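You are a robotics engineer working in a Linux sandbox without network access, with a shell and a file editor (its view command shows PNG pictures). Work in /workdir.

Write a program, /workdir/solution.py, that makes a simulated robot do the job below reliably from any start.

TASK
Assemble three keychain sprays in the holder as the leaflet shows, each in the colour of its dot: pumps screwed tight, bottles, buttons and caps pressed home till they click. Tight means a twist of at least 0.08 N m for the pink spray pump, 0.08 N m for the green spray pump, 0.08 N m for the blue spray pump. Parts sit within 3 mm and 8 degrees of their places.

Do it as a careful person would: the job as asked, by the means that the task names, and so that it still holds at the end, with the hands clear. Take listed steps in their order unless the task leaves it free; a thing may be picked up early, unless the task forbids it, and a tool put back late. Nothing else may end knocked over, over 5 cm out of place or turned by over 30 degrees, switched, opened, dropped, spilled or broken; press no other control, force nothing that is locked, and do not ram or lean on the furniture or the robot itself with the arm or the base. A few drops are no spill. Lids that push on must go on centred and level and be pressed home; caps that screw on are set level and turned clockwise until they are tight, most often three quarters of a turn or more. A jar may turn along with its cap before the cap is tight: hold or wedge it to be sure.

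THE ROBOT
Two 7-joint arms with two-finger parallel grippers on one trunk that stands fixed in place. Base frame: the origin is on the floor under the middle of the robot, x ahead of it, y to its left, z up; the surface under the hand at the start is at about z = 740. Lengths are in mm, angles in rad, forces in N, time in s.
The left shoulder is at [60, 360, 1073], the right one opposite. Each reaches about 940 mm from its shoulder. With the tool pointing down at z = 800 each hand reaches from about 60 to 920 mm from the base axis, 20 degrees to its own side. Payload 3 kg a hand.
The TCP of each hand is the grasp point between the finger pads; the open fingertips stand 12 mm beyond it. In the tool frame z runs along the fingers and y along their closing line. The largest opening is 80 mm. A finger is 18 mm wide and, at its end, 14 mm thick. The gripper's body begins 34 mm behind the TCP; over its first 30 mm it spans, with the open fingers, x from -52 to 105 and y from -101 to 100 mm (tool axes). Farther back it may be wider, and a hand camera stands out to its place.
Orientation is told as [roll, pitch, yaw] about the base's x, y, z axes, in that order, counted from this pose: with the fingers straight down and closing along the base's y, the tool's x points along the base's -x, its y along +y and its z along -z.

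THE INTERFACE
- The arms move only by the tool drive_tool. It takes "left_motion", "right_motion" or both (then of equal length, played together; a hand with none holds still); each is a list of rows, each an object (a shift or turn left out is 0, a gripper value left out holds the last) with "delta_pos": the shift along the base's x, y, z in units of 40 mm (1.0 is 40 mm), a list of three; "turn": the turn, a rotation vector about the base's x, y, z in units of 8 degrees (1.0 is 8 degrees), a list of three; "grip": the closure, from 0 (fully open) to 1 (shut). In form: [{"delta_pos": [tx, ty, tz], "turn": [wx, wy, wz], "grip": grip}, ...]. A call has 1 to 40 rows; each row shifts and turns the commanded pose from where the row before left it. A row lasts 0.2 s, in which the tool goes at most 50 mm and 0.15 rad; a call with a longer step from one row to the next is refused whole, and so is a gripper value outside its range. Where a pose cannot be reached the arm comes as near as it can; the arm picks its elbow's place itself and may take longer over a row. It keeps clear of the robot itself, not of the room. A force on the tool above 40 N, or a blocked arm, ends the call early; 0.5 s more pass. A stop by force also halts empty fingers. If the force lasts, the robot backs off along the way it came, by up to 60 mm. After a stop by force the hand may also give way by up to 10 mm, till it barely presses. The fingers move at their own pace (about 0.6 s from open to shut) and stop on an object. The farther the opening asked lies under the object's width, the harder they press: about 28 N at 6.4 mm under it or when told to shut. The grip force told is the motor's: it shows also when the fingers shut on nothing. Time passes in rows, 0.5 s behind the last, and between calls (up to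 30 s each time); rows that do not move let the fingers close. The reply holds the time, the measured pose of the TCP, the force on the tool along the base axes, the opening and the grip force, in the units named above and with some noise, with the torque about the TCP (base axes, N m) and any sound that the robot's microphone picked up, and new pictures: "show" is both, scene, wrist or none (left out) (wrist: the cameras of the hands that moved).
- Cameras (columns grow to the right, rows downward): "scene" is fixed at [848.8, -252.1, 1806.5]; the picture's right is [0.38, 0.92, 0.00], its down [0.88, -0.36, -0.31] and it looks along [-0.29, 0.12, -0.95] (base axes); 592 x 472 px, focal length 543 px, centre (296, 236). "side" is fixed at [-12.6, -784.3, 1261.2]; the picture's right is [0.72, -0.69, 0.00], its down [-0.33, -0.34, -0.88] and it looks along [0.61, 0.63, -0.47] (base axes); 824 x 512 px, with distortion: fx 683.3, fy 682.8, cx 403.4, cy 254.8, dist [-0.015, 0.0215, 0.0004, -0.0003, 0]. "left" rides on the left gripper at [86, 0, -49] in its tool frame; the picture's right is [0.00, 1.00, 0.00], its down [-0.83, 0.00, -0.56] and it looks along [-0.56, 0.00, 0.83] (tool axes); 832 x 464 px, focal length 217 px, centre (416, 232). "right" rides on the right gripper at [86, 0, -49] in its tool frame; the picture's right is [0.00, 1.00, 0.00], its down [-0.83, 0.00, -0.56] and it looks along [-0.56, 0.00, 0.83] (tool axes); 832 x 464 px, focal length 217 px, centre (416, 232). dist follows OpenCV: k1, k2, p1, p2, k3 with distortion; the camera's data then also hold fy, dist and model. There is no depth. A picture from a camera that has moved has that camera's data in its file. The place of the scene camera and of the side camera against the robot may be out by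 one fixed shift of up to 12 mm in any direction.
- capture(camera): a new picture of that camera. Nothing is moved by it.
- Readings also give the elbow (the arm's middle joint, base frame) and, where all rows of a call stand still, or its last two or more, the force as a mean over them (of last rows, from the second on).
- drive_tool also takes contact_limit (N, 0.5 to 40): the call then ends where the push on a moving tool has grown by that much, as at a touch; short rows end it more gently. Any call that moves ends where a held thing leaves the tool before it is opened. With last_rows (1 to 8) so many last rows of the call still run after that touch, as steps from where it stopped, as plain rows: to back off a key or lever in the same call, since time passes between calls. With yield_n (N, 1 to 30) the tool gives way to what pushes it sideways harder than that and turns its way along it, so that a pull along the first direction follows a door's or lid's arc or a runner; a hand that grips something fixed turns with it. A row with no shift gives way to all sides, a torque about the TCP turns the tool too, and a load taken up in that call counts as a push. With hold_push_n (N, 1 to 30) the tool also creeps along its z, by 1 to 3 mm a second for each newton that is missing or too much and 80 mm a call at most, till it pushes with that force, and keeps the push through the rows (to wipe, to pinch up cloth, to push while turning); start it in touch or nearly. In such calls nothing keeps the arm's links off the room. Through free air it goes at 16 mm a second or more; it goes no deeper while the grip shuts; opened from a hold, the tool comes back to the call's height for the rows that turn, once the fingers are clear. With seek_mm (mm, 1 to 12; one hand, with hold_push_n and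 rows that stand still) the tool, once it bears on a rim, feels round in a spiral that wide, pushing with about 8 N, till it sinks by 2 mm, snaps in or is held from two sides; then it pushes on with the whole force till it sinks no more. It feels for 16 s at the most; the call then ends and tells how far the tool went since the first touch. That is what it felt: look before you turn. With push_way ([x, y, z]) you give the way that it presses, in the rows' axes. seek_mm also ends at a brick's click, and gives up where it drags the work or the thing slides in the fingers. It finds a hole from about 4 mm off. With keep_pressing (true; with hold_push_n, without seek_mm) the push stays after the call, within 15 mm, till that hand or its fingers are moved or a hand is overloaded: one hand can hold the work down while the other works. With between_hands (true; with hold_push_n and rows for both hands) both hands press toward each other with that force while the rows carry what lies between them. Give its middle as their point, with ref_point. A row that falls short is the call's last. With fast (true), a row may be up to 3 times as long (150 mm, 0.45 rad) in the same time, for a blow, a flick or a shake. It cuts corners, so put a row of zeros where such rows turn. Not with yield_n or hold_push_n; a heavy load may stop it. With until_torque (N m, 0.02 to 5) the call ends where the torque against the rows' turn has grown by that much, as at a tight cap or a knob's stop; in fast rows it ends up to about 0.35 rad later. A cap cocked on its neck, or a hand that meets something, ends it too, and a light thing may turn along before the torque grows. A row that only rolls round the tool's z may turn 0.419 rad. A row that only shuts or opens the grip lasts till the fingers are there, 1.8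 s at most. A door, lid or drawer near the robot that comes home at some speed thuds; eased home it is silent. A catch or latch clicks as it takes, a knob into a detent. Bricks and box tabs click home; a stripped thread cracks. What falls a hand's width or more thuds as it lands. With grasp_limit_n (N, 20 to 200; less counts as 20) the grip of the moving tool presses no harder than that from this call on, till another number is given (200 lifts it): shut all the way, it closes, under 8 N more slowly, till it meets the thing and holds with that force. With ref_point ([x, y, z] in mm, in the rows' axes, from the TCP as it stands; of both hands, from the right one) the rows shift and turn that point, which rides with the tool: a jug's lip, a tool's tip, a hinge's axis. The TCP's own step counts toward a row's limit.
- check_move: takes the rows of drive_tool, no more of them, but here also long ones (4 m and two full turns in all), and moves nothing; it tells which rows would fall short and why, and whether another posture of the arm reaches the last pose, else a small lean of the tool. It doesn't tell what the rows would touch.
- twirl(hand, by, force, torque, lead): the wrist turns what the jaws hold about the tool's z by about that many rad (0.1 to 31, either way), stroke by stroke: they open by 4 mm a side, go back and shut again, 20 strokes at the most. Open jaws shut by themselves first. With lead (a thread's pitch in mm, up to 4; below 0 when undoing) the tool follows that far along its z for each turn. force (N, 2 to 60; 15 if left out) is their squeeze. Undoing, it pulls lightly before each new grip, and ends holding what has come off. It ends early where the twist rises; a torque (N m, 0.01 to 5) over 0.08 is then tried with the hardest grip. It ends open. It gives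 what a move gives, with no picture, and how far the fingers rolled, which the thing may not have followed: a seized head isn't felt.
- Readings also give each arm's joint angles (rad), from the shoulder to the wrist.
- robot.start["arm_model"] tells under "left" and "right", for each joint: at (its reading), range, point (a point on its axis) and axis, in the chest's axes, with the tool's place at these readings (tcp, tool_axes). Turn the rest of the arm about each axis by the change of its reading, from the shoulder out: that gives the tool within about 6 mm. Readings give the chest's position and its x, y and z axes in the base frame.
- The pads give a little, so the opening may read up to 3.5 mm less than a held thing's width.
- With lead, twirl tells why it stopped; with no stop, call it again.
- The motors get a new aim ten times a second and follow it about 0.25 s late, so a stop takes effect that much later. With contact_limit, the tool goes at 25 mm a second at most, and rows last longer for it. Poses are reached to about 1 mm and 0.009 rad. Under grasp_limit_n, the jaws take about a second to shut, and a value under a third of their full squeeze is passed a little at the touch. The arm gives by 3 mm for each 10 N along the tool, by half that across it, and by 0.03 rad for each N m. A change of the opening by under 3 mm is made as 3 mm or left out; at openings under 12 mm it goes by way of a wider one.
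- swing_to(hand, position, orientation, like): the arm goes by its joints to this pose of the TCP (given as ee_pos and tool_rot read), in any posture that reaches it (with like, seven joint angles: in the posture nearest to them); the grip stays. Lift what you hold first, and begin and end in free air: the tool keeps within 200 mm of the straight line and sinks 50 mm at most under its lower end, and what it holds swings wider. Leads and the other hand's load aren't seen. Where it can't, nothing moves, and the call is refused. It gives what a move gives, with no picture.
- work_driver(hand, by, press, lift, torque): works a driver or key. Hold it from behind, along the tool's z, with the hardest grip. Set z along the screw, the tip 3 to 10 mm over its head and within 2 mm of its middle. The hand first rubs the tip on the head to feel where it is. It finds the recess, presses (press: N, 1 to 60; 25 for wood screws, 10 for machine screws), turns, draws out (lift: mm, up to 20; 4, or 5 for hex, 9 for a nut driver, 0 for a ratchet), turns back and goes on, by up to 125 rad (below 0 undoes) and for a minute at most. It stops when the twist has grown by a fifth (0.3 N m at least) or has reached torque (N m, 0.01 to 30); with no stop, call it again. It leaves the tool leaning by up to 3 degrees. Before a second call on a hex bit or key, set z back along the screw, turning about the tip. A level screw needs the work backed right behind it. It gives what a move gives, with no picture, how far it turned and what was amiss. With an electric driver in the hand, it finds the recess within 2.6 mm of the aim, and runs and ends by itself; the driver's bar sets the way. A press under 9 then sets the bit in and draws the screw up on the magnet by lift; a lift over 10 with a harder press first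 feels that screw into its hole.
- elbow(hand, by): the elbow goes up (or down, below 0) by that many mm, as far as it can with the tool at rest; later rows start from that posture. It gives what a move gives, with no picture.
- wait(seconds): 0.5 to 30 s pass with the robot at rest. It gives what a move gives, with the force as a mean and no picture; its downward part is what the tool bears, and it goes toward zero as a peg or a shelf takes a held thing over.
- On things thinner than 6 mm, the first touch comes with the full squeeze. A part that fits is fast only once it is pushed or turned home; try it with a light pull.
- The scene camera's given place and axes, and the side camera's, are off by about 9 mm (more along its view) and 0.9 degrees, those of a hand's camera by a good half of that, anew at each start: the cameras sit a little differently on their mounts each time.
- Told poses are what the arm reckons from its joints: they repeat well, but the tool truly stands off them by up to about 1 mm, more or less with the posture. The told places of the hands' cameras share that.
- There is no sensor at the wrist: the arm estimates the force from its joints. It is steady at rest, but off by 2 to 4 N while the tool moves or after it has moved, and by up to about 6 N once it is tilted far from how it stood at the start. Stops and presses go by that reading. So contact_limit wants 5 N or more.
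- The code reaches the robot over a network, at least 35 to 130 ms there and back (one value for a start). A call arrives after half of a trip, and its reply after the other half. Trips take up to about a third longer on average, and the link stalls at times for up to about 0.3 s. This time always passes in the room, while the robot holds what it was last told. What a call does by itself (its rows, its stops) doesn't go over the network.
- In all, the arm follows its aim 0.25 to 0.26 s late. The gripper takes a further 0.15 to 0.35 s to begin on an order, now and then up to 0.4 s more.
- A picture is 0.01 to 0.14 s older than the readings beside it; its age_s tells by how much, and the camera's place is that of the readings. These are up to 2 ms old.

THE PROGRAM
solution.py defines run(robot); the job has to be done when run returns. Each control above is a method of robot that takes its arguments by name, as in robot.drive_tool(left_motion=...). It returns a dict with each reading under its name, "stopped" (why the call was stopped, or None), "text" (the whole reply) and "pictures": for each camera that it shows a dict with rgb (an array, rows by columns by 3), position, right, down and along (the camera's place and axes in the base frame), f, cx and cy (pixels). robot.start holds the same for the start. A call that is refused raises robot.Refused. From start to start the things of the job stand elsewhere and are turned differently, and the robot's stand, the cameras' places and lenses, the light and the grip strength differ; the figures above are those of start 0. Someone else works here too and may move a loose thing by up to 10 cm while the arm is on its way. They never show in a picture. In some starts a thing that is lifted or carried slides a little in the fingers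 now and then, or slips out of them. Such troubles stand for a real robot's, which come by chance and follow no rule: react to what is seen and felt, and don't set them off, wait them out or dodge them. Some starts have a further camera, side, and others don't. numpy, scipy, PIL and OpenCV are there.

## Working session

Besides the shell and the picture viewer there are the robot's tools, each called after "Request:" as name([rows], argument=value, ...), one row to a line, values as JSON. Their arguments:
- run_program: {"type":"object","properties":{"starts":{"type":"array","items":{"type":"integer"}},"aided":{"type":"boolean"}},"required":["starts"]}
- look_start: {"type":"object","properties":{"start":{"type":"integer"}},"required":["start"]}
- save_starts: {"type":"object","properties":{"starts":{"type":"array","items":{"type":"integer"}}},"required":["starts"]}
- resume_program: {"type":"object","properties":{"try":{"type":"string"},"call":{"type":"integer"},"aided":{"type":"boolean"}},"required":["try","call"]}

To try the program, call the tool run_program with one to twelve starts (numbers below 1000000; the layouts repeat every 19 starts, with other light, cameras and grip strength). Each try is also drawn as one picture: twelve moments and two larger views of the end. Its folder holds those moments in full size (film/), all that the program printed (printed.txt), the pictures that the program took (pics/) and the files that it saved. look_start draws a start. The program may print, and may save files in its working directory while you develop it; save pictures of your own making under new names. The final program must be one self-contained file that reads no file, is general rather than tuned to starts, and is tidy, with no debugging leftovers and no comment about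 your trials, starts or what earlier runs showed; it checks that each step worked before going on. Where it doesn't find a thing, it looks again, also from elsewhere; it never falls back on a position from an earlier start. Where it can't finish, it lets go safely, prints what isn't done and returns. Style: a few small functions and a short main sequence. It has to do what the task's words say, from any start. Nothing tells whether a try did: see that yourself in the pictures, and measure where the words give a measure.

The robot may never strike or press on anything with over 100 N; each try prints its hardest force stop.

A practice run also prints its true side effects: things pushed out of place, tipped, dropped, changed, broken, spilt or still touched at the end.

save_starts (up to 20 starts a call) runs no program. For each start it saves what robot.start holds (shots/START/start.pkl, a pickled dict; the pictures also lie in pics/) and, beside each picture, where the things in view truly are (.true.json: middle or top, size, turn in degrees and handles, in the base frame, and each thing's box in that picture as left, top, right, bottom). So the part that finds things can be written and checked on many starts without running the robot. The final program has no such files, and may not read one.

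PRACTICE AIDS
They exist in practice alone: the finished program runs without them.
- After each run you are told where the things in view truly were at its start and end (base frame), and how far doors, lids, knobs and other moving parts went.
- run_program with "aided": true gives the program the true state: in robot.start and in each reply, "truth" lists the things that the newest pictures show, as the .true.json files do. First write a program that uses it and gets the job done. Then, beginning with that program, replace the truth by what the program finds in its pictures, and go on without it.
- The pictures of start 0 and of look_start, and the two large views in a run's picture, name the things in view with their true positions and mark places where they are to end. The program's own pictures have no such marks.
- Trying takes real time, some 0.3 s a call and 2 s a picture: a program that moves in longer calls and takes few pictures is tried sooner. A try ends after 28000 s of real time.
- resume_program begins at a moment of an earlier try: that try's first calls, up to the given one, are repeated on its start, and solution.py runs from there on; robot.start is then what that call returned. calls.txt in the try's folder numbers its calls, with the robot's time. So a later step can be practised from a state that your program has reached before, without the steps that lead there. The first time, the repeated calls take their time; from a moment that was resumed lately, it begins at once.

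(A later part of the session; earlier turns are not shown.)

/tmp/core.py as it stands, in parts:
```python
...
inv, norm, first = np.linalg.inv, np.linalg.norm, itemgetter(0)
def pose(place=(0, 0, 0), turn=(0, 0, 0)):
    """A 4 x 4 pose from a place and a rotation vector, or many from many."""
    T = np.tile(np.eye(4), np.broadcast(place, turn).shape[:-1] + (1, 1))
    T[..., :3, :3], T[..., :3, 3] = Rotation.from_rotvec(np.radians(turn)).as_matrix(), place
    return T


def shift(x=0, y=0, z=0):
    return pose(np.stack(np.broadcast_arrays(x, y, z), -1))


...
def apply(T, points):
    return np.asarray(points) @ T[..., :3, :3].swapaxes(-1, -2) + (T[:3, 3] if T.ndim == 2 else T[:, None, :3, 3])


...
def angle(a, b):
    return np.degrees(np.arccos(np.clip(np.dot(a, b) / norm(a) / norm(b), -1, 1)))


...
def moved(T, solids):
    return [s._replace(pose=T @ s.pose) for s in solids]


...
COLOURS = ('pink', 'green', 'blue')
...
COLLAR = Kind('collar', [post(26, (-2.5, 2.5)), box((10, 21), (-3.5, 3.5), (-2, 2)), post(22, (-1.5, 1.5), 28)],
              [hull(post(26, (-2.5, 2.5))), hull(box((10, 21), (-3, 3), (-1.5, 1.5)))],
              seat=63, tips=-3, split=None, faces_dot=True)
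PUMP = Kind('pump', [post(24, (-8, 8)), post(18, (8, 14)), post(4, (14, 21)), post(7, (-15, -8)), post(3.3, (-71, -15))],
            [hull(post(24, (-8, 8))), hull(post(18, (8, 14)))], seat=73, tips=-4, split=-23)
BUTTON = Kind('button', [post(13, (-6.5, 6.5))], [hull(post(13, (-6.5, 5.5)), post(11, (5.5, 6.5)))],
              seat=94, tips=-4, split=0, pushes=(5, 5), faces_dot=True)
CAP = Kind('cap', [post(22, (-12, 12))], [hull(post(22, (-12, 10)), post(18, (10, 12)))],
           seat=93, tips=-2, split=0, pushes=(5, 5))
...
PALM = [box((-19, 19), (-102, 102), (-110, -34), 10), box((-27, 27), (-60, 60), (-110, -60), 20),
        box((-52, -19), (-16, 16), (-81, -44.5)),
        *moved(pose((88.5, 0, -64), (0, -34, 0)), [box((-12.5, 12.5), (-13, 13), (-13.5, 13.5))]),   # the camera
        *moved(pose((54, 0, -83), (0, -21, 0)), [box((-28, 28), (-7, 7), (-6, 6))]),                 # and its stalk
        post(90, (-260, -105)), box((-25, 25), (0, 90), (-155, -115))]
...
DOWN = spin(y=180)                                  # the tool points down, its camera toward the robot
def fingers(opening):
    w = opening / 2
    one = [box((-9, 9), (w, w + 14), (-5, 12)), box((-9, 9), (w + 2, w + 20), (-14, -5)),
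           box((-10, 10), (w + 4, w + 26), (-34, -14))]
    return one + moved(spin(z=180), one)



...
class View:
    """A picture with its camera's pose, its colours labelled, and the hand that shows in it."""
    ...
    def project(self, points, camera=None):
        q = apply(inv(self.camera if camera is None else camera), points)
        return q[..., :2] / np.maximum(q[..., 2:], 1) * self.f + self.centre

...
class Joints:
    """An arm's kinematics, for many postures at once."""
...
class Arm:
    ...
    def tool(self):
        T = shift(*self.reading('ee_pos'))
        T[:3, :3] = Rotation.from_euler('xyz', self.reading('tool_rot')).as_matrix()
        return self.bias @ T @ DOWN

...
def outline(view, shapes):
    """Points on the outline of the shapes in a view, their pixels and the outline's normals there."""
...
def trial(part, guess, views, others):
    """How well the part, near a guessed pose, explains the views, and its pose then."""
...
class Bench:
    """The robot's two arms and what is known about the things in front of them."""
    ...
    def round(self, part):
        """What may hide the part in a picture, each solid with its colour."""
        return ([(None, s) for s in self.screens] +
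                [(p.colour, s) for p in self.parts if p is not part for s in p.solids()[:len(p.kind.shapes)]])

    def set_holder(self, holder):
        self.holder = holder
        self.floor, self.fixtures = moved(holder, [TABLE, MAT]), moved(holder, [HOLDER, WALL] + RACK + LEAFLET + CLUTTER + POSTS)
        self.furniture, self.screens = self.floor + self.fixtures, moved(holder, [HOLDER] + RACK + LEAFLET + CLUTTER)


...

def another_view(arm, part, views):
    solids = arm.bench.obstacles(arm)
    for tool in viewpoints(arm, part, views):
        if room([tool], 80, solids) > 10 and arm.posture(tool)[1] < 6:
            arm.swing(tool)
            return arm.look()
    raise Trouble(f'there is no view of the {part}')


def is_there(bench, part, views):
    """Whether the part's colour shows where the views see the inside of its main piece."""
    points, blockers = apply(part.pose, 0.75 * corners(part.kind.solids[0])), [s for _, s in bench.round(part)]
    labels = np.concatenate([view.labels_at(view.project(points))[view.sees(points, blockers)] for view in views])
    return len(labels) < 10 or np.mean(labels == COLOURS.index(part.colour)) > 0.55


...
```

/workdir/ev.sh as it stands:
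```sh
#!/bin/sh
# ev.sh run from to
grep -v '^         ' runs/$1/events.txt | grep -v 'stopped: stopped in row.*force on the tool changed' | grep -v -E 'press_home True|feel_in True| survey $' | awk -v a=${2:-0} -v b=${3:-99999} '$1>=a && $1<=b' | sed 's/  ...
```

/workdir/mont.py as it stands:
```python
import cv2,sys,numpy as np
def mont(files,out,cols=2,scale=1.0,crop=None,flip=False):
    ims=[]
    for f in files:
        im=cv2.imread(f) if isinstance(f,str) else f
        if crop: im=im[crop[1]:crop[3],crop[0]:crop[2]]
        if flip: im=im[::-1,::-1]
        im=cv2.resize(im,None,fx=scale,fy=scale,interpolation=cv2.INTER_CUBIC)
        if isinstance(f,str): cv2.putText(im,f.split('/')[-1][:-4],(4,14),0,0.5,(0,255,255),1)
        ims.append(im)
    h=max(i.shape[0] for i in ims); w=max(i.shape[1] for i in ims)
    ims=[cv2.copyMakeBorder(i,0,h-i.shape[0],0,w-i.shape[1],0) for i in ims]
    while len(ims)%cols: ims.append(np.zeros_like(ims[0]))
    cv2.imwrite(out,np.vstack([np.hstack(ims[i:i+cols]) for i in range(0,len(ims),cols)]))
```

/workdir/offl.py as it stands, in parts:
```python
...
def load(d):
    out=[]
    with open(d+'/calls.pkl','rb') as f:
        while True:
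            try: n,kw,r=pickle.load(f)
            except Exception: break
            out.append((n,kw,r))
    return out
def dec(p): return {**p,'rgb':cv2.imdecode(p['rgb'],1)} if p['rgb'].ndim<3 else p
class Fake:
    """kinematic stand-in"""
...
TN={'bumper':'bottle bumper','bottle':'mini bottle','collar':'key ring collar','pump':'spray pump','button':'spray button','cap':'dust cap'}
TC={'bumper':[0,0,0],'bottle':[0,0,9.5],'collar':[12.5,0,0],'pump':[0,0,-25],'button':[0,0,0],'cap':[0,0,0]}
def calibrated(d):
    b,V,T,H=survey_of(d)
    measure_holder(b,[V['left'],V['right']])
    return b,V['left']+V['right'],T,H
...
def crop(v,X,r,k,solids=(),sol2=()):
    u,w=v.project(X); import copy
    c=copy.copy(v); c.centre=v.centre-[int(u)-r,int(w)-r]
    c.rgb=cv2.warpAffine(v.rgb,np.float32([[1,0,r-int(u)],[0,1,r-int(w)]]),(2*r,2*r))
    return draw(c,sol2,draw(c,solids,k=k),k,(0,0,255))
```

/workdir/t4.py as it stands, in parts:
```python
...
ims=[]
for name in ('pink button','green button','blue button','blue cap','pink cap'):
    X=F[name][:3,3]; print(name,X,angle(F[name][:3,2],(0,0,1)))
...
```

```bash
cd /workdir; cat > t12.py <<'EOF'
from offl import *
for d in sorted(glob.glob(sys.argv[1])):
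    C=load(d); st=C[0][2]; J={h:Joints(st,h) for h in ('left','right')}; R=dict(st); seen=set()
    for i,(n,kw,r) in enumerate(C):
        if n=='swing_to':
            h=kw['hand']; q0=np.array(R[h+'_joint angles']); q1=np.array(kw['like'])
            if (q1[4]>1.2) and tuple(q1.round(1)) not in seen or (q1[4]>1.2 and 'refused' in r and 0):
                o='left' if h=='right' else 'right'
                print(d[-2:],i,'REF' if 'refused' in r else 'ok ',h[0],q0,q1,np.round(kw['position']),np.round(R[o+'_ee_pos']), '' if 'refused' in r else f"{(r['time_s']-R['time_s'])/np.abs(q1-q0).max():.2f}")
                if 'refused' in r: seen.add(tuple(q1.round(1)))
        R.update({k:v for k,v in r.items() if k!='pictures'})
print(J['left'].low,J['left'].high,J['right'].low,J['right'].high); print(J['left'].points)
EOF
python t12.py 'runs/012*' | sed 's/  */ /g' | cut -c1-200
```

```text
20 213 ok l [ 0.37 0.34 -0.17 2.44 0.72 0.07 0.89] [ 0.61 0.37 -0.02 2.22 1.51 0.64 -2.31] [510. -1. 867.] [ 430. -330. 1020.] 1.66
20 215 ok r [ 0.06 -0.48 0.03 2.7 0.02 0.93 0.07] [ 0.5 0.17 -0.05 2.36 1.34 0.72 -0.66] [511. -66. 920.] [510. -0. 867.] 1.89
20 269 ok l [ 0.34 0.41 -0.07 2.2 0.05 0.53 -0.29] [ 0.61 0.37 -0.02 2.22 1.51 0.64 -2.31] [510. -1. 867.] [ 430. -330. 1020.] 1.73
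20 271 ok r [ 0.05 -0.48 0.03 2.7 0.02 0.93 0.07] [ 0.51 0.16 -0.05 2.36 1.34 0.72 -0.65] [510. -62. 925.] [510. 0. 867.] 1.89
20 304 ok l [-0.38 0.16 0.3 2.65 -0.14 0.34 -3.2 ] [ 0.5 0.37 0.09 2.22 1.49 0.61 -2.31] [510. -1. 867.] [ 430. -329. 1020.] 2.03
20 305 ok r [ 0.07 -0.48 0.02 2.69 0.01 0.93 0.07] [ 0.5 0.17 -0.05 2.36 1.34 0.72 -0.66] [511. -64. 922.] [510. -0. 867.] 1.96
20 560 ok l [0.68 0.25 0.04 2.57 0.68 0.1 0.56] [ 0.61 0.37 -0.02 2.22 1.51 0.64 -2.31] [510. -1. 867.] [ 430. -330. 1020.] 1.68
20 562 ok r [ 0.05 -0.48 0.03 2.7 0.02 0.93 0.07] [ 0.5 0.17 -0.05 2.35 1.32 0.73 -0.65] [512. -66. 921.] [510. -0. 867.] 1.91
20 663 REF r [ 0.33 -0.09 -0.04 2.78 -0.01 0.45 0.79] [ 0.61 0.37 -0.02 2.22 1.51 0.64 -2.31] [510. 1. 867.] [ 430. 329. 1020.] 
23 183 REF l [-0.39 0.01 -0.01 2.97 -0.9 -0.01 -2.05] [ 0.67 0.28 -0.02 2.35 1.62 0.6 -2.38] [462. -1. 867.] [ 429. -329. 1020.] 
23 232 ok r [ 0.07 -0.49 0.02 2.7 0.01 0.93 0.07] [ 0.56 0.06 -0.05 2.5 1.42 0.67 -0.71] [460. -66. 922.] [462. -0. 868.] 1.91
26 128 REF l [ 0.66 0.4 -0.04 2.16 -0.22 0.86 1.14] [ 0.61 0.37 -0.02 2.22 1.51 0.64 -2.31] [510. -0. 867.] [ 430. -330. 1020.] 
26 178 ok r [ 0.06 -0.48 0.02 2.69 0.02 0.93 0.07] [ 0.51 0.16 -0.05 2.36 1.33 0.72 -0.65] [509. -62. 926.] [510. -1. 866.] 1.97
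26 307 ok l [ 0.46 0.54 -0.03 1.83 -0.12 0.77 0.29] [ 0.61 0.34 -0.03 2.23 1.49 0.64 -2.28] [510. -0. 877.] [ 430. -330. 1020.] 1.63
26 310 ok r [ 0.07 -0.48 0.01 2.7 0.01 0.93 0.07] [ 0.51 0.16 -0.05 2.35 1.32 0.73 -0.64] [511. -63. 925.] [510. -0. 867.] 1.90
26 343 ok l [ 0.33 0.34 -0.06 2.33 0.04 0.47 -1.46] [ 0.5 0.37 0.09 2.22 1.48 0.6 -2.3 ] [510. -0. 867.] [ 430. -330. 1020.] 1.94
26 344 ok r [ 0.06 -0.48 0.03 2.69 0.01 0.93 0.07] [ 0.51 0.16 -0.05 2.36 1.33 0.72 -0.64] [510. -62. 925.] [510. -1. 867.] 1.89
26 446 ok l [ 0.06 -0.48 0.02 2.7 0.01 0.93 0.07] [ 0.51 0.16 -0.05 2.35 1.33 0.72 -0.64] [510. 61. 925.] [510. -0. 867.] 1.90
26 483 REF r [ 2.06 0.61 -1.32 2.08 0.09 0.98 1.68] [ 0.53 0.13 -0.03 2.3 1.55 0.87 -2.28] [510. -0. 987.] [ 429. 329. 1020.] 
26 534 ok l [ 0.05 -0.48 0.03 2.7 0.02 0.93 0.07] [ 0.51 0.16 -0.05 2.35 1.33 0.72 -0.64] [510. 62. 925.] [511. 0. 867.] 1.91
26 629 ok r [-0.05 0.19 0.07 2.52 -0.81 0.14 -0.54] [ 0.5 0.37 0.09 2.22 1.49 0.61 -2.31] [511. 0. 867.] [ 430. 329. 1020.] 1.74
26 631 ok l [ 0.05 -0.48 0.03 2.7 0.02 0.93 0.07] [ 0.5 0.16 -0.05 2.36 1.35 0.71 -0.67] [509. 66. 920.] [510. 1. 868.] 1.95
26 713 ok r [ 0.28 0.14 -0.05 2.68 -0.92 0.24 -1.43] [ 0.35 0.44 -0.13 2.42 1.77 1.44 -2.85] [471. -80. 867.] [ 430. 330. 1020.] 1.41
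31 173 ok l [ 0.28 0.55 -0.17 2.03 -0.14 0.42 -0.62] [ 0.44 0.46 0.09 2.08 1.36 0.64 -2.22] [561. 0. 867.] [ 430. -331. 1021.] 1.94
31 175 ok r [ 0.05 -0.48 0.03 2.7 0.02 0.93 0.06] [ 0.41 0.27 -0.01 2.21 1.25 0.76 -0.6 ] [561. -67. 921.] [561. 0. 867.] 2.03
31 209 ok l [ 0.07 0.39 -0.12 2.24 0.1 0.51 -1.06] [ 0.45 0.46 0.09 2.08 1.36 0.64 -2.22] [561. 0. 867.] [ 430. -330. 1020.] 2.61
31 210 ok r [ 0.07 -0.48 0.02 2.7 0.01 0.93 0.07] [ 0.44 0.27 -0.02 2.21 1.25 0.75 -0.59] [560. -62. 925.] [561. 2. 866.] 1.93
31 265 ok l [ 0.28 0.28 -0.08 2.28 -0.24 0.54 -0.1 ] [ 0.44 0.46 0.09 2.08 1.37 0.64 -2.22] [561. 0. 867.] [ 430. -330. 1021.] 1.75
31 267 ok r [ 0.07 -0.49 0.01 2.7 0.01 0.93 0.07] [ 0.36 0.27 0.05 2.21 1.24 0.75 -0.59] [561. -66. 922.] [561. 0. 867.] 1.95
31 308 ok l [-0.03 0.86 -0.02 1.23 -0.05 1.34 -0.66] [ 0.44 0.46 0.09 2.08 1.37 0.64 -2.22] [561. 0. 867.] [ 430. -330. 1021.] 1.92
31 309 ok r [ 0.07 -0.48 0.01 2.69 0.01 0.93 0.08] [ 0.37 0.27 0.05 2.21 1.24 0.74 -0.59] [560. -62. 926.] [560. 0. 868.] 2.02
31 454 ok r [-0.07 0.51 -0.05 2.06 0.36 0.6 -0.28] [ 0.45 0.46 0.09 2.08 1.36 0.64 -2.22] [561. -0. 867.] [ 431. 330. 1020.] 1.81
31 456 ok l [ 0.05 -0.48 0.03 2.69 0.02 0.93 0.07] [ 0.41 0.27 -0. 2.21 1.25 0.75 -0.59] [560. 65. 922.] [560. -1. 867.] 1.95
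31 491 REF l [ 0.91 0.31 -0.27 2.09 -0.27 0.73 1.62] [ 0.5 0.47 -0.01 2.09 1.54 0.78 -2.37] [561. 0. 867.] [ 430. -330. 1021.] 
31 540 ok l [ 0.37 0.36 -0.16 2.14 0.09 0.65 0.42] [ 0.44 0.46 0.09 2.08 1.36 0.64 -2.22] [561. 0. 867.] [ 430. -330. 1020.] 1.67
31 542 ok r [ 0.05 -0.48 0.03 2.69 0.02 0.93 0.07] [ 0.42 0.27 -0.01 2.2 1.25 0.75 -0.59] [561. -62. 924.] [560. 1. 867.] 2.02
31 579 ok r [ 0.4 0.32 -0.02 2.2 0.01 0.62 0.26] [ 0.45 0.46 0.09 2.08 1.36 0.64 -2.22] [561. -0. 867.] [ 430. 330. 1020.] 1.66
31 581 ok l [ 0.04 -0.48 0.04 2.7 0.03 0.93 0.06] [ 0.41 0.23 -0.02 2.22 1.22 0.77 -0.57] [561. 73. 936.] [561. -0. 867.] 2.01
31 796 ok r [ 0.55 0.15 -0.13 2.46 0.04 0.53 0.67] [ 0.45 0.43 0.08 2.09 1.35 0.64 -2.2 ] [561. 0. 877.] [ 430. 330. 1020.] 1.64
31 797 ok r [ 0.42 0.43 0.12 2.09 1.34 0.63 -2.19] [ 0.45 0.46 0.09 2.08 1.36 0.64 -2.22] [561. -0. 867.] [ 430. 330. 1020.] 25.54
31 799 ok l [ 0.06 -0.48 0.02 2.7 0.01 0.92 0.07] [ 0.42 0.31 0.01 2.19 1.28 0.74 -0.61] [561. 54. 909.] [560. -1. 867.] 1.98
31 945 ok r [ 0.38 0.48 -0.02 1.97 -0.41 0.61 -1.72] [ 0.24 0.55 -0.06 2.16 1.7 1.4 -2.71] [561. -80. 877.] [ 430. 331. 1019.] 1.76
31 946 ok r [ 0.21 0.55 -0.03 2.16 1.69 1.39 -2.71] [ 0.24 0.58 -0.06 2.15 1.7 1.4 -2.72] [561. -80. 867.] [ 430. 331. 1019.] 23.41
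31 947 ok l [ 0.04 -0.48 0.04 2.7 0.02 0.92 0.06] [ 0.37 0.6 -0.01 2.07 1.84 1.3 -1.12] [561. -9. 876.] [561. -80. 868.] 1.82
31 1003 REF l [0.09 0.35 0.04 1.97 0.25 0.98 0.87] [ 0.57 0.47 -0.04 2.13 1.98 1.21 -2.64] [521. -80. 927.] [ 430. -330. 1020.] 
[-2.86 -1.73 -2.86 0.1 -2.86 -0.58 -3.65] [2.86 1.73 2.86 3.04 2.86 3.12 2.08] [-2.86 -1.73 -2.86 0.1 -2.86 -0.58 -3.65] [2.86 1.73 2.86 3.04 2.86 3.12 2.08]
[[ 59.9 360.1 1073. ]
 [ 59.9 360.1 1073. ]
 [ 3.2 365.6 1383.8]
 [ 82.8 349.7 1398.6]
 [ 449.5 280.1 1276.4]
 [ 449.5 280.1 1276.4]
 [ 535.7 264.1 1169.2]]
```

```bash
cd /workdir; cat >> offl.py <<'EOF'
class Run:
    def __init__(s,d):
        s.d=d=d if d.startswith('runs') else 'runs/'+d; s.C=load(d); s.L={}
        with open(d+'/looks.pkl','rb') as f:
            while True:
                try: l=pickle.load(f)
                except Exception: break
                s.L[l['n']]=l
    def view(s,n):
        l=s.L[n]; v=View(dec(s.C[n][2]['pictures'][l['arm']]),l['white']); v.camera,v.tool=l['camera'],l['tool']
        v.hand=moved(v.tool,PALM[:1]+fingers(l['width'])); return v
    def bench(s,n):
        l=s.L[n]; st=dict(s.C[0][2]); st['pictures']={k:dec(p) for k,p in st['pictures'].items()}
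        for c in s.C[:n]: st.update({k:v for k,v in c[2].items() if k!='pictures'})
        b=Bench(Fake(dict(s.C[0][2],pictures=st['pictures']))); b.readings.update(st); b.robot.st.update(st); b.set_holder(l['holder']); b.dots=l['dots']; b.P={str(p):p for p in b.parts}
        for p in b.parts: p.pose,p.fitted=l['poses'][str(p)]
        for a in b.arms:
            m=[x for x in s.L.values() if x['arm']==a.name and x['white'] is not None]
            if m: a.fix,a.bias,a.white=m[0]['fix'],m[0]['bias'],m[0]['white']
            a.part=b.P.get(l['holds'][a.name][0]); a.hold=l['holds'][a.name][1]
        return b
    def truth(s,n,name):
        c,k=name.split(); return s.L[n]['truth'].get(c+' '+TN[k])
    def find(s,tag,part=''): return [n for n,l in s.L.items() if tag in l['tags'] and part in l['part']]
def grid(ims,cols,path='/tmp/v.png'):
    h=max(i.shape[0] for i in ims); w=max(i.shape[1] for i in ims); G=np.zeros((h*-(-len(ims)//cols),w*cols,3),np.uint8)
    for k,i in enumerate(ims): G[k//cols*h:k//cols*h+i.shape[0],k%cols*w:k%cols*w+i.shape[1]]=i
    cv2.imwrite(path,G)
def outl(v,part,r,k,labels=False):
    X=part.pose[:3,3]; im=crop(v,X,r,k); u,w=np.int_(v.project(X)); o=np.array([u-r,w-r])
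    if labels:
        lab=cv2.warpAffine(np.uint8(v.labels==COLOURS.index(part.colour)),np.float32([[1,0,-o[0]],[0,1,-o[1]]]),(2*r,2*r))
        cs,_=cv2.findContours(cv2.resize(lab,None,fx=k,fy=k,interpolation=cv2.INTER_NEAREST),cv2.RETR_LIST,cv2.CHAIN_APPROX_NONE); cv2.drawContours(im,cs,-1,(255,255,255),1)
    _,px,_=outline(v,[apply(part.pose,sh) for sh in part.kind.shapes])
    for p in px: cv2.circle(im,tuple(np.int_((p-o+.5)*k-.5)),1,(0,255,255),-1)
    return im
EOF
cat > t13.py <<'EOF'
from offl import *
ims=[]
for d,name,k in (('012_start26','green bottle',0),('012_start20','blue bottle',0),('012_start35','blue bottle',0)):
    R=Run(d); N=R.find('inspect',name)[k:k+2]; b=R.bench(N[0]); p=b.P[name]; V=[R.view(n) for n in N]
    sh,p.pose=trial(p,p.pose,V,b.round(p)); print(N,sh,is_there(b,p,V),apply(p.pose,TC['bottle'])-R.truth(N[0],name)['centre'])
    ims+=[outl(v,p,100,2,True) for v in V]
grid(ims,3)
EOF
python t13.py
```

```text
[200, 202] 0.3305667967133338 True [-0.51 -0.74 -1.27]
[29, 32] 0.387177516072824 True [ 3.85  2.03 -5.64]
[48, 50] 0.3363949574618014 True [-0.49  0.93 -3.04]
```

View /tmp/v.png

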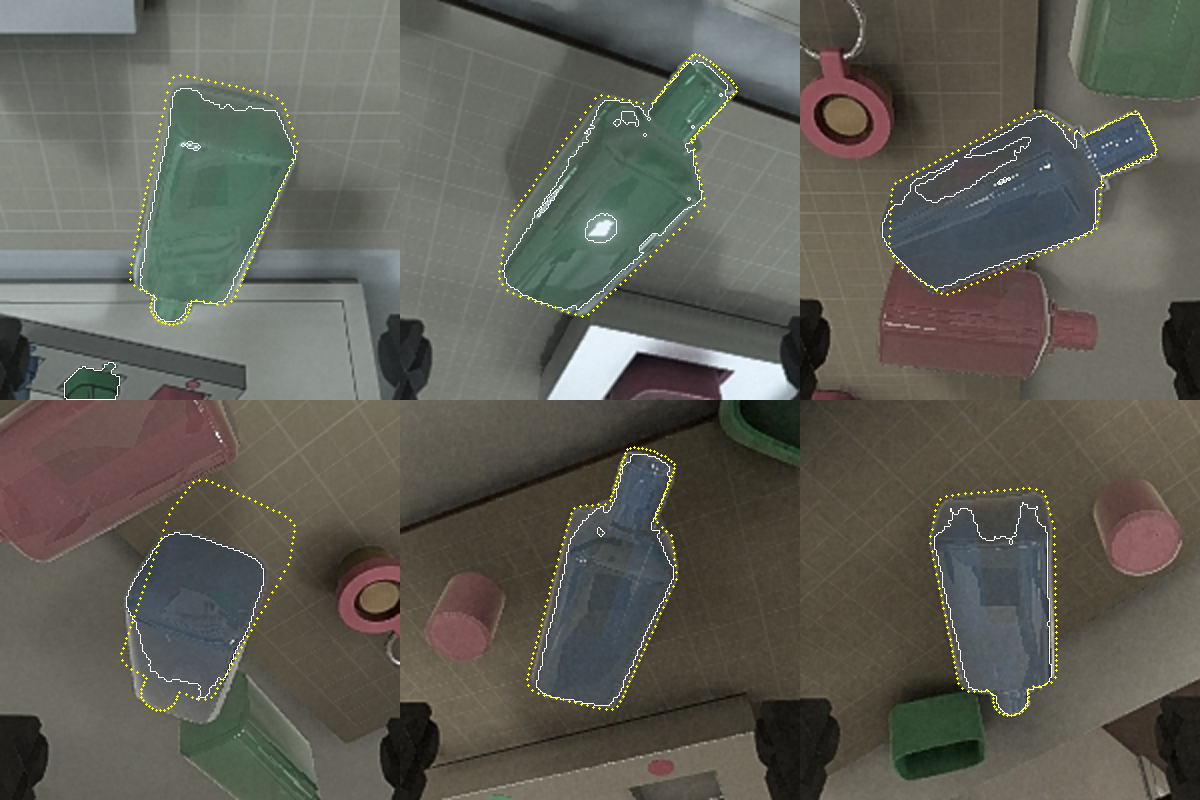

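```bash
cd /workdir; cat > t13.py <<'EOF'
from offl import *
R=Run('012_start20')
for n in (26,29,32,34): 
    if n in R.L: print(n,R.truth(n,'blue bottle'), R.L[n]['poses']['blue bottle'][0][:3,3] if R.L[n]['poses']['blue bottle'][0] is not None else None)
ims=[]
for d,n in (('012_start20',217),('012_start31',212),('012_start26',346),('012_start31',583),('012_start31',801),('012_start31',949)):
    R=Run(d); b=R.bench(n); g=[a for a in b.arms if a.part][0]; p=g.part; p.pose=g.tool@inv(g.hold)
    ims+=[outl(R.view(m),p,100 if p.kind is not BUTTON else 50,1.5 if p.kind is not BUTTON else 3,True) for m in (n-1,n)]
grid(ims,4)
EOF
sed -i 's/    X=part.pose\[:3,3\]; im=crop/    X=part.pose[:3,3]; im=crop/' offl.py; python t13.py
```

```text
26 {'name': 'blue mini bottle', 'centre': [529.0, 352.0, 765.0], 'size': [34.0, 34.0, 83.0], 'yaw': 102.0, 'tilt': 90, 'foot_top_z': [748.0, 782.0]} None
29 {'name': 'blue mini bottle', 'centre': [529.0, 352.0, 765.0], 'size': [34.0, 34.0, 83.0], 'yaw': 102.0, 'tilt': 90, 'foot_top_z': [748.0, 782.0]} [533.24 344.37 763.64]
32 {'name': 'blue mini bottle', 'centre': [526.0, 362.0, 764.0], 'size': [34.0, 34.0, 83.0], 'yaw': 90.0, 'tilt': 109, 'foot_top_z': [731.0, 797.0]} [533.24 344.37 763.64]
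```

View /tmp/v.png

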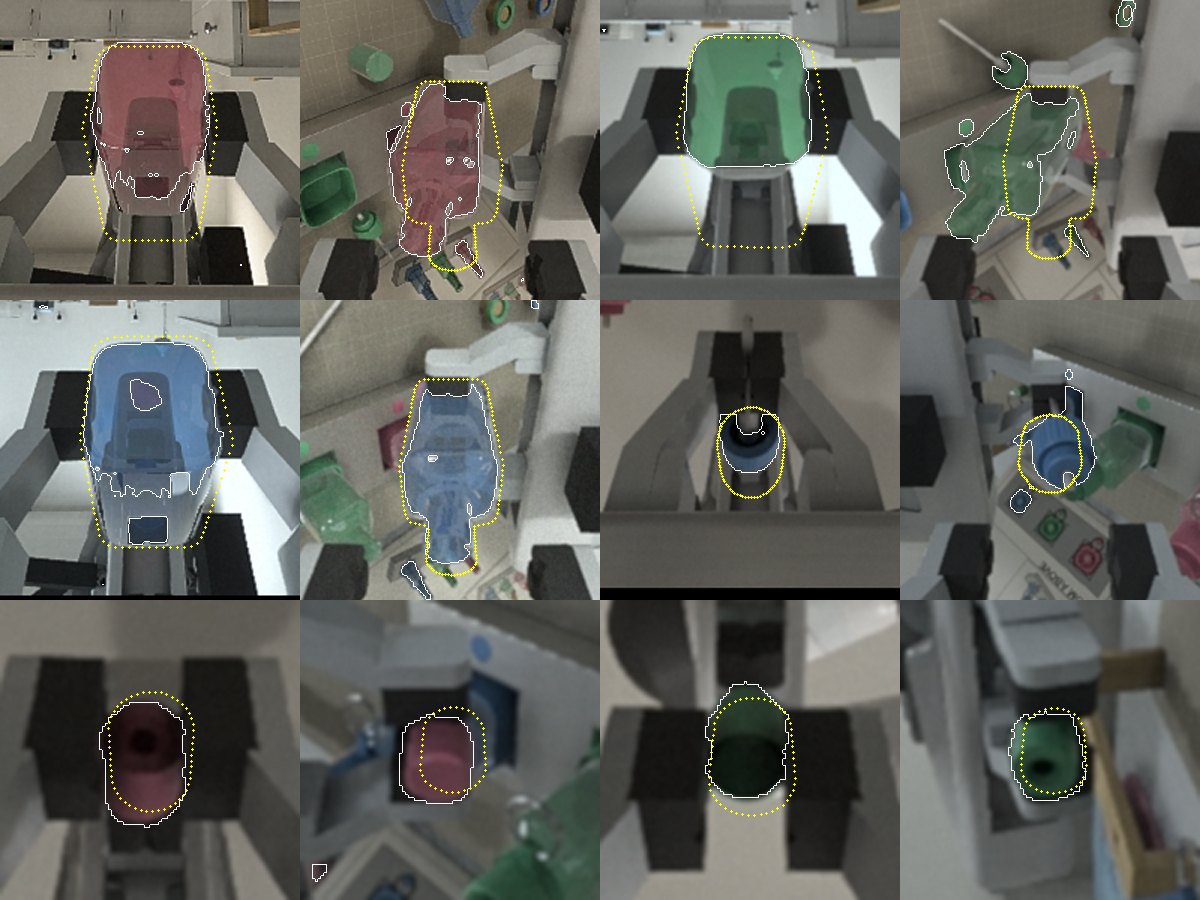

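```bash
cd /workdir; ./ev.sh 012_start31 600 960 | grep -E 'orient|take|hand_over|lower|TROU|DONE' | cut -c1-100; cat > t13.py <<'EOF'
from offl import *
ims=[]
for d,name,rng in (('012_start31','pink button',(600,700)),('012_start31','green button',(925,1000)),('012_start26','blue button',(700,780))):
    R=Run(d); N=[n for n in R.find('another_view',name) if rng[0]<n<rng[1]]
    for n in N[:10]:
        b=R.bench(n); p=b.P[name]; t=R.truth(n,name); X=np.array(t['centre']) if t else p.pose[:3,3]
        im=crop(R.view(n),X,22,3); cv2.putText(im,f"{n} {t['tilt'] if t else ''}",(2,12),0,.45,(255,255,255)); ims.append(im)
grid(ims,9)
EOF
python t13.py
```

```text
 610 1125 orient pink button False views 5 -0.32 err [-0.1 0.3 0.0] tilt 0/180 yaw -0/-138.0 
 618 1136 take pink button right move cost 0.9 w 11.9 
 622 1142 lower pink button over -0.6 F [-1.2 -1.4 1.6] 
 636 1163 orient pink button False views 5 -0.33 err [0.0 0.9 0.0] tilt 0/180 yaw -0/-138.0 
 644 1175 take pink button right move cost 0.9 w 12.2 
 648 1180 lower pink button over -0.6 F [0.5 1.3 0.9] 
 661 1201 orient pink button False views 5 -0.3 err [0.3 0.5 0.0] tilt 0/180 yaw 0/-139.0 
 669 1213 take pink button right move cost 0.9 w 11.9 
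 673 1218 lower pink button over -0.3 F [-0.1 0.8 0.6] 
 690 1247 orient pink button False views 5 0.35 err [-0.5 -0.3 0.0] tilt 90/90 yaw 45/135.0 
 698 1258 take pink button right move cost 1.8 w 11.9 
 702 1264 lower pink button over -0.8 F [-2.0 0.3 2.5] 
 715 1288 orient pink button False views 5 0.44 err [0.0 -0.4 0.0] tilt 90/90 yaw -166/105.0 
 723 1304 take pink button right move cost 1.2 w 11.9 
 727 1310 lower pink button over -0.5 F [-0.1 1.7 1.2] 
 729 1312 TROUBLE the pink button could not be brought upright
 767 1380 orient pink button False views 5 0.23 err [-0.6 -0.1 0.0] tilt 90/90 yaw 163/76.0 
 775 1392 take pink button right move cost 1.6 w 11.9 
 779 1397 lower pink button over -0.6 F [-1.2 0.2 -0.1] 
 786 1406 orient pink button True views 2 0.61 err [1.1 -1.1 0.0] tilt 90/90 yaw 163/75.0 
 794 1417 take pink button right pass cost 2.5 w 11.9 
 808 1438 hand_over pink button to left w 11.9 
 812 1445 lower pink button over -1.0 F [-1.2 -1.7 0.0] 
 825 1469 orient pink button False views 5 0.44 err [-0.8 0.4 0.0] tilt 0/0 yaw -0/112.0 
 833 1480 take pink button left move cost 0.9 w 11.5 
 837 1485 lower pink button over -0.3 F [0.4 -1.2 0.9] 
 844 1496 orient pink button True views 2 0.76 err [0.2 1.4 0.0] tilt 0/0 yaw 29/113.0 
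 852 1505 take pink button left fit cost 0.2 w 11.9 
 857 1514 lower pink button over 5.5 F [-1.2 -2.0 2.1] 
 863 1536 lower pink button over 5.6 F [-1.4 -1.6 0.9] 
 869 1558 lower pink button over 5.4 F [-0.7 -1.7 -0.7] 
 871 1577 TROUBLE the pink button does not go on
 875 1582 lower pink button over -0.4 F [-2.1 -1.4 2.6] 
 912 1647 orient pink button True views 3 0.76 err [-1.5 0.2 0.0] tilt 0/0 yaw -167/-83.0 
 920 1655 take pink button left fit cost 0.2 w 11.9 
 925 1661 lower pink button over -0.0 F [-0.6 -1.5 -0.5] 
 928 1663 fit_part DONE pink button err [0.5 1.5 -0.5] tilt 0/0 yaw -180/-95.0 
 935 1676 orient green button True views 2 -0.79 err [1.4 -1.3 0.0] tilt 180/0 yaw 138/-126.0 
 943 1686 take green button right pass cost 3.7 w 11.2 
 956 1706 hand_over green button to left w 11.5 
```

View /tmp/v.png

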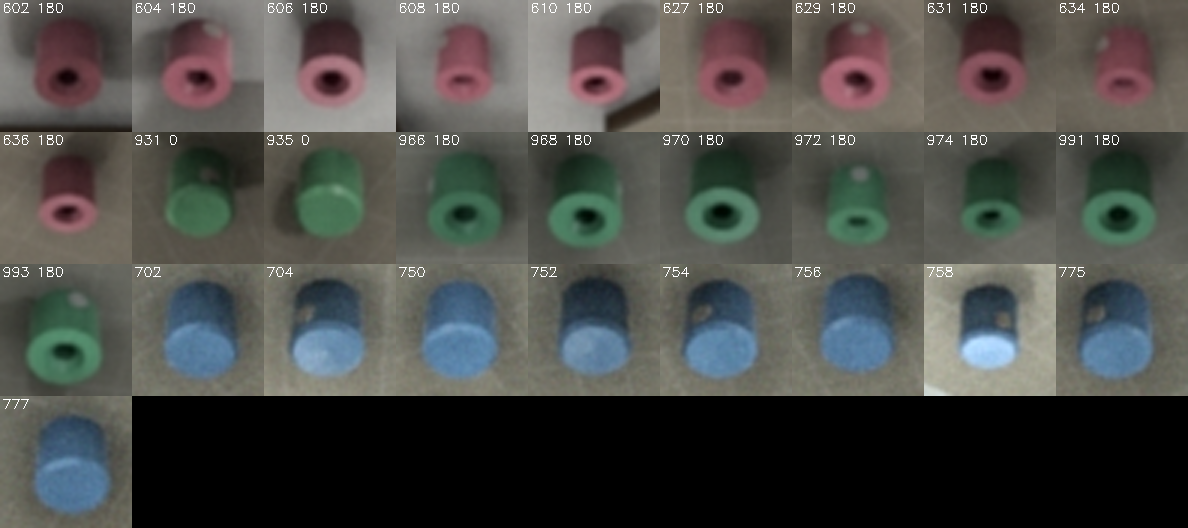

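```bash
cd /workdir; cat > t14.py <<'EOF'
from offl import *
def trace(d,name,a,b,h):
    C=load('runs/'+d); c,k=name.split(); print('---',d,name)
    for i in range(a,b):
        n,kw,r=C[i]
        if h+'_ee_pos' not in r: continue
        t=[t for t in r.get('truth',[]) if t['name']==c+' '+TN[k]]
        T=shift(*r[h+'_ee_pos']); T[:3,:3]=Rotation.from_euler('xyz',r[h+'_tool_rot']).as_matrix(); T=T@DOWN
        print(i,n[:5],f"t{r['time_s']:.0f}",T[:3,3].round(),f"tt{angle(T[:3,2],(0,0,-1)):.0f} yaw{np.degrees(r[h+'_tool_rot'][2]):.0f} w{r[h+'_grip_width']} F",r[h+'_contact_force'],(apply(inv(T),t[0]['centre']).round(1),t[0]['tilt'],t[0]['yaw']) if t else '', (r['stopped'] or '')[18:60])
if __name__=='__main__':
    trace(sys.argv[1],sys.argv[2],int(sys.argv[3]),int(sys.argv[4]),sys.argv[5])
EOF
python -c "
from t14 import *
trace('012_start31','green bottle',204,211,'left')
trace('012_start20','pink bottle',208,215,'left')
trace('012_start20','green collar',612,620,'left')
trace('012_start31','pink bumper',59,64,'left')
trace('012_start20','pink button',58,63,'right')
trace('012_start26','blue pump',581,587,'right')
trace('012_start31','pink pump',404,409,'right')
" | sed 's/array//; s/  */ /g'
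```

```text
--- 012_start31 green bottle
204 drive t336 [602. 390. 802.] tt0 yaw-54 w47.9 F [-0.8, -0.8, 0.3] (([-29.9, -0.6, 37.1]), 90, -52.0) 
205 drive t338 [602. 390. 767.] tt0 yaw-53 w47.9 F [-1.7, -0.6, -0.1] (([-29.8, -0.3, 1.7]), 90, -52.0) 
206 drive t340 [602. 390. 767.] tt0 yaw-53 w31.3 F [-1.5, -0.7, -0.3] (([-30.4, 0.4, 1.6]), 90, -13.0) 
207 drive t341 [602. 390. 782.] tt0 yaw-53 w31.3 F [-1.7, -1.0, -1.5] (([-30.7, 0.5, 1.9]), 90, -92.0) 
208 drive t343 [602. 390. 831.] tt0 yaw-53 w31.7 F [-2.0, 0.3, 0.1] (([-29.2, 0.3, 16. ]), 110, -50.0) 
209 swing t346 [561. 2. 866.] tt45 yaw-90 w31.7 F [-0.8, -1.9, -1.1] (([-29.9, 0.5, 16.4]), 65, 88.0) 
210 swing t349 [561. 2. 866.] tt45 yaw-90 w31.7 F [-1.3, -2.4, -0.9] (([-29.8, 0.3, 16.2]), 65, 88.0) 
--- 012_start20 pink bottle
208 drive t348 [576. 314. 804.] tt18 yaw80 w41.4 F [0.7, -2.8, 0.7] (([-31.2, -1.3, 41.2]), 90, 82.0) 
209 drive t350 [586. 313. 772.] tt18 yaw79 w41.4 F [0.7, -2.2, 1.1] (([-30.4, -0.4, 8.1]), 90, 82.0) left hand): the force on the tool changed 
210 drive t352 [588. 312. 777.] tt18 yaw79 w31.9 F [3.4, -2.3, 5.9] (([-29.3, 0.6, 10.1]), 90, 169.0) 
211 drive t352 [580. 313. 781.] tt17 yaw79 w31.9 F [1.7, -1.4, -2.2] (([-29.3, 0.9, 10.4]), 90, 169.0) 
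212 drive t354 [582. 314. 836.] tt17 yaw79 w31.9 F [1.3, -1.5, -1.2] (([-29.3, 1. , 10.1]), 90, 169.0) 
213 swing t359 [510. -0. 867.] tt45 yaw-90 w31.5 F [2.0, 0.3, -0.5] (([-27.2, 0.1, 12.2]), 49, 91.0) 
214 drive t360 [510. -0. 867.] tt45 yaw-90 w31.5 F [2.1, 0.3, -0.5] (([-27.1, 0.1, 12.3]), 49, 91.0) 
--- 012_start20 green collar
612 drive t1034 [505. 160. 804.] tt0 yaw-1 w39.9 F [0.6, -1.9, 2.1] (([12. , 1. , 41.7]), 0, -180.0) 
613 drive t1036 [505. 160. 771.] tt0 yaw-0 w39.9 F [1.3, -2.0, 2.6] (([12.1, 0.8, 9.4]), 0, -180.0) 
614 drive t1037 [505. 160. 771.] tt0 yaw-0 w24.7 F [1.1, -2.0, 2.4] (([12. , 0.8, 8.2]), 1, 180.0) 
615 drive t1037 [505. 161. 784.] tt0 yaw-1 w24.7 F [0.6, -1.1, 0.0] (([11.9, 0.3, 8.4]), 1, 179.0) 
616 drive t1039 [505. 160. 835.] tt0 yaw-1 w24.7 F [0.2, -0.9, 0.8] (([12.4, 0.7, 9.2]), 1, 179.0) 
617 swing t1041 [590. -45. 890.] tt0 yaw0 w24.3 F [-0.6, -0.1, 2.0] (([10.5, 7.2, 9.5]), 1, 147.0) 
619 drive t1042 [590. -44. 868.] tt0 yaw0 w24.3 F [-0.3, -1.7, 2.8] (([10.5, 7.3, 9.3]), 1, 147.0) 
--- 012_start31 pink bumper
59 drive t108 [548. 425. 768.] tt17 yaw-87 w54.0 F [-0.9, -0.8, -0.3] (([-1.1, -0.2, 13.4]), 15, 95.0) 
60 drive t109 [548. 425. 768.] tt17 yaw-87 w38.9 F [-1.0, -0.7, -0.4] (([-1.2, 0.9, 13.2]), 15, 93.0) 
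61 drive t110 [547. 429. 781.] tt17 yaw-87 w38.9 F [-1.3, -0.4, -0.7] (([-2. , 0.5, 13.2]), 15, 92.0) 
62 drive t111 [549. 429. 826.] tt17 yaw-87 w14.4 F [-1.2, -1.3, -0.1] (([14.5, 3.2, 69.6]), 14, 88.0) left hand): the held thing left the tool; 
63 swing t115 [ 430. 331. 1020.] tt0 yaw0 w0.0 F [-0.7, -0.7, -0.8] (([-119. , 91.7, 264.6]), 14, 88.0) 
--- 012_start20 pink button
58 drive t106 [ 654. -146. 762.] tt3 yaw154 w23.9 F [-0.6, 1.4, 1.7] (([-1.6, 0.9, 8.6]), 0, -46.0) 
59 drive t108 [ 654. -146. 762.] tt3 yaw154 w11.8 F [-0.5, 1.4, 1.5] (([-2.1, -0. , 7.5]), 0, -45.0) 
60 drive t109 [ 654. -146. 777.] tt3 yaw154 w11.8 F [0.1, -1.1, 1.4] (([-1.7, -0.1, 7.7]), 0, -45.0) 
61 drive t110 [ 655. -147. 826.] tt4 yaw155 w0.0 F [0.1, 0.4, 1.2] (([ 2.3, 0.5, 72.5]), 0, -42.0) right hand): the held thing left the tool;
62 drive t111 [ 655. -147. 826.] tt4 yaw155 w14.1 F [0.0, 0.4, 1.3] (([ 2.3, 0.5, 72.5]), 0, -42.0) 
--- 012_start26 blue pump
581 swing t1031 [ 560. -300. 811.] tt20 yaw70 w17.4 F [0.5, 1.1, 0.5] (([-7.4, 0.4, 54.9]), 87, -26.0) 
583 drive t1032 [ 561. -299. 799.] tt20 yaw67 w17.4 F [-0.7, 1.4, 1.3] (([-7.6, -2.2, 43.8]), 87, -26.0) 
584 drive t1034 [ 573. -305. 769.] tt20 yaw67 w17.4 F [-0.4, 0.6, 0.9] (([-8. , -0.7, 10.7]), 87, -26.0) 
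585 drive t1035 [ 573. -305. 769.] tt20 yaw67 w0.0 F [0.1, 1.4, 2.0] (([-7.6, 1.1, 13.7]), 81, -46.0) 
586 drive t1036 [ 573. -305. 771.] tt20 yaw67 w13.5 F [0.6, -1.4, 7.7] (([-6.7, 7. , 13.6]), 81, -169.0) 
--- 012_start31 pink pump
404 swing t640 [ 645. -418. 800.] tt0 yaw-2 w17.3 F [-1.2, 0.6, -0.1] (([-7. , -0.7, 49. ]), 89, -92.0) 
406 drive t641 [ 646. -418. 789.] tt0 yaw-4 w17.3 F [-0.9, 0.8, 0.2] (([-6.3, -0.2, 38.2]), 89, -92.0) 
407 drive t643 [ 644. -417. 760.] tt0 yaw-4 w17.3 F [-0.4, -0.3, -0.5] (([-8.2, -1.4, 8.6]), 89, -92.0) right hand): the force on the tool changed
408 drive t644 [ 644. -418. 820.] tt0 yaw-4 w17.3 F [-2.2, 2.4, 0.6] (([-8.3, -0.9, 68.8]), 89, -92.0) 
```

```bash
cd /workdir; cat > t13.py <<'EOF'
from offl import *
ims=[]
for d,ns in (('012_start26',(86,189,378,457,665,810)),('012_start31',(129,186,343,553,922))):
  R=Run(d)
  for n in ns:
    n=min(R.find('measure_hold'),key=lambda m:abs(m-n)); b=R.bench(n); g=[a for a in b.arms if a.part][0]; p=g.part; p.pose=g.tool@inv(g.hold)
    r=40 if p.kind in (BUTTON,CAP,PUMP) else 80; v=R.view(n)
    if p.kind is COLLAR: r=80
    ims+=[outl(v,p,r,160/r if r==40 else 2)]; ims[-1]=cv2.resize(ims[-1],(300,300),interpolation=cv2.INTER_AREA)
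grid(ims,4)
EOF
python t13.py
```

```text
Traceback (most recent call last):
  File "/workdir/t13.py", line 6, in <module>
    n=min(R.find('measure_hold'),key=lambda m:abs(m-n)); b=R.bench(n); g=[a for a in b.arms if a.part][0]; p=g.part; p.pose=g.tool@inv(g.hold)
ValueError: min() iterable argument is empty
```

View /tmp/v.png

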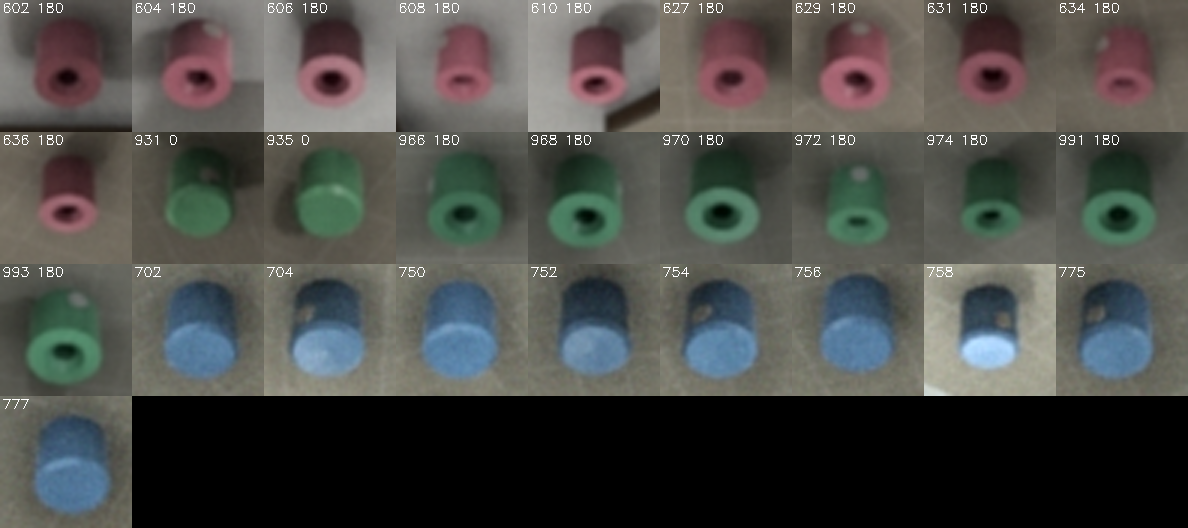

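```bash
cd /workdir; sed -i "s/R.find('measure_hold')/R.find('fit_part')/" t13.py; python t13.py
```

```text
(no output)
```

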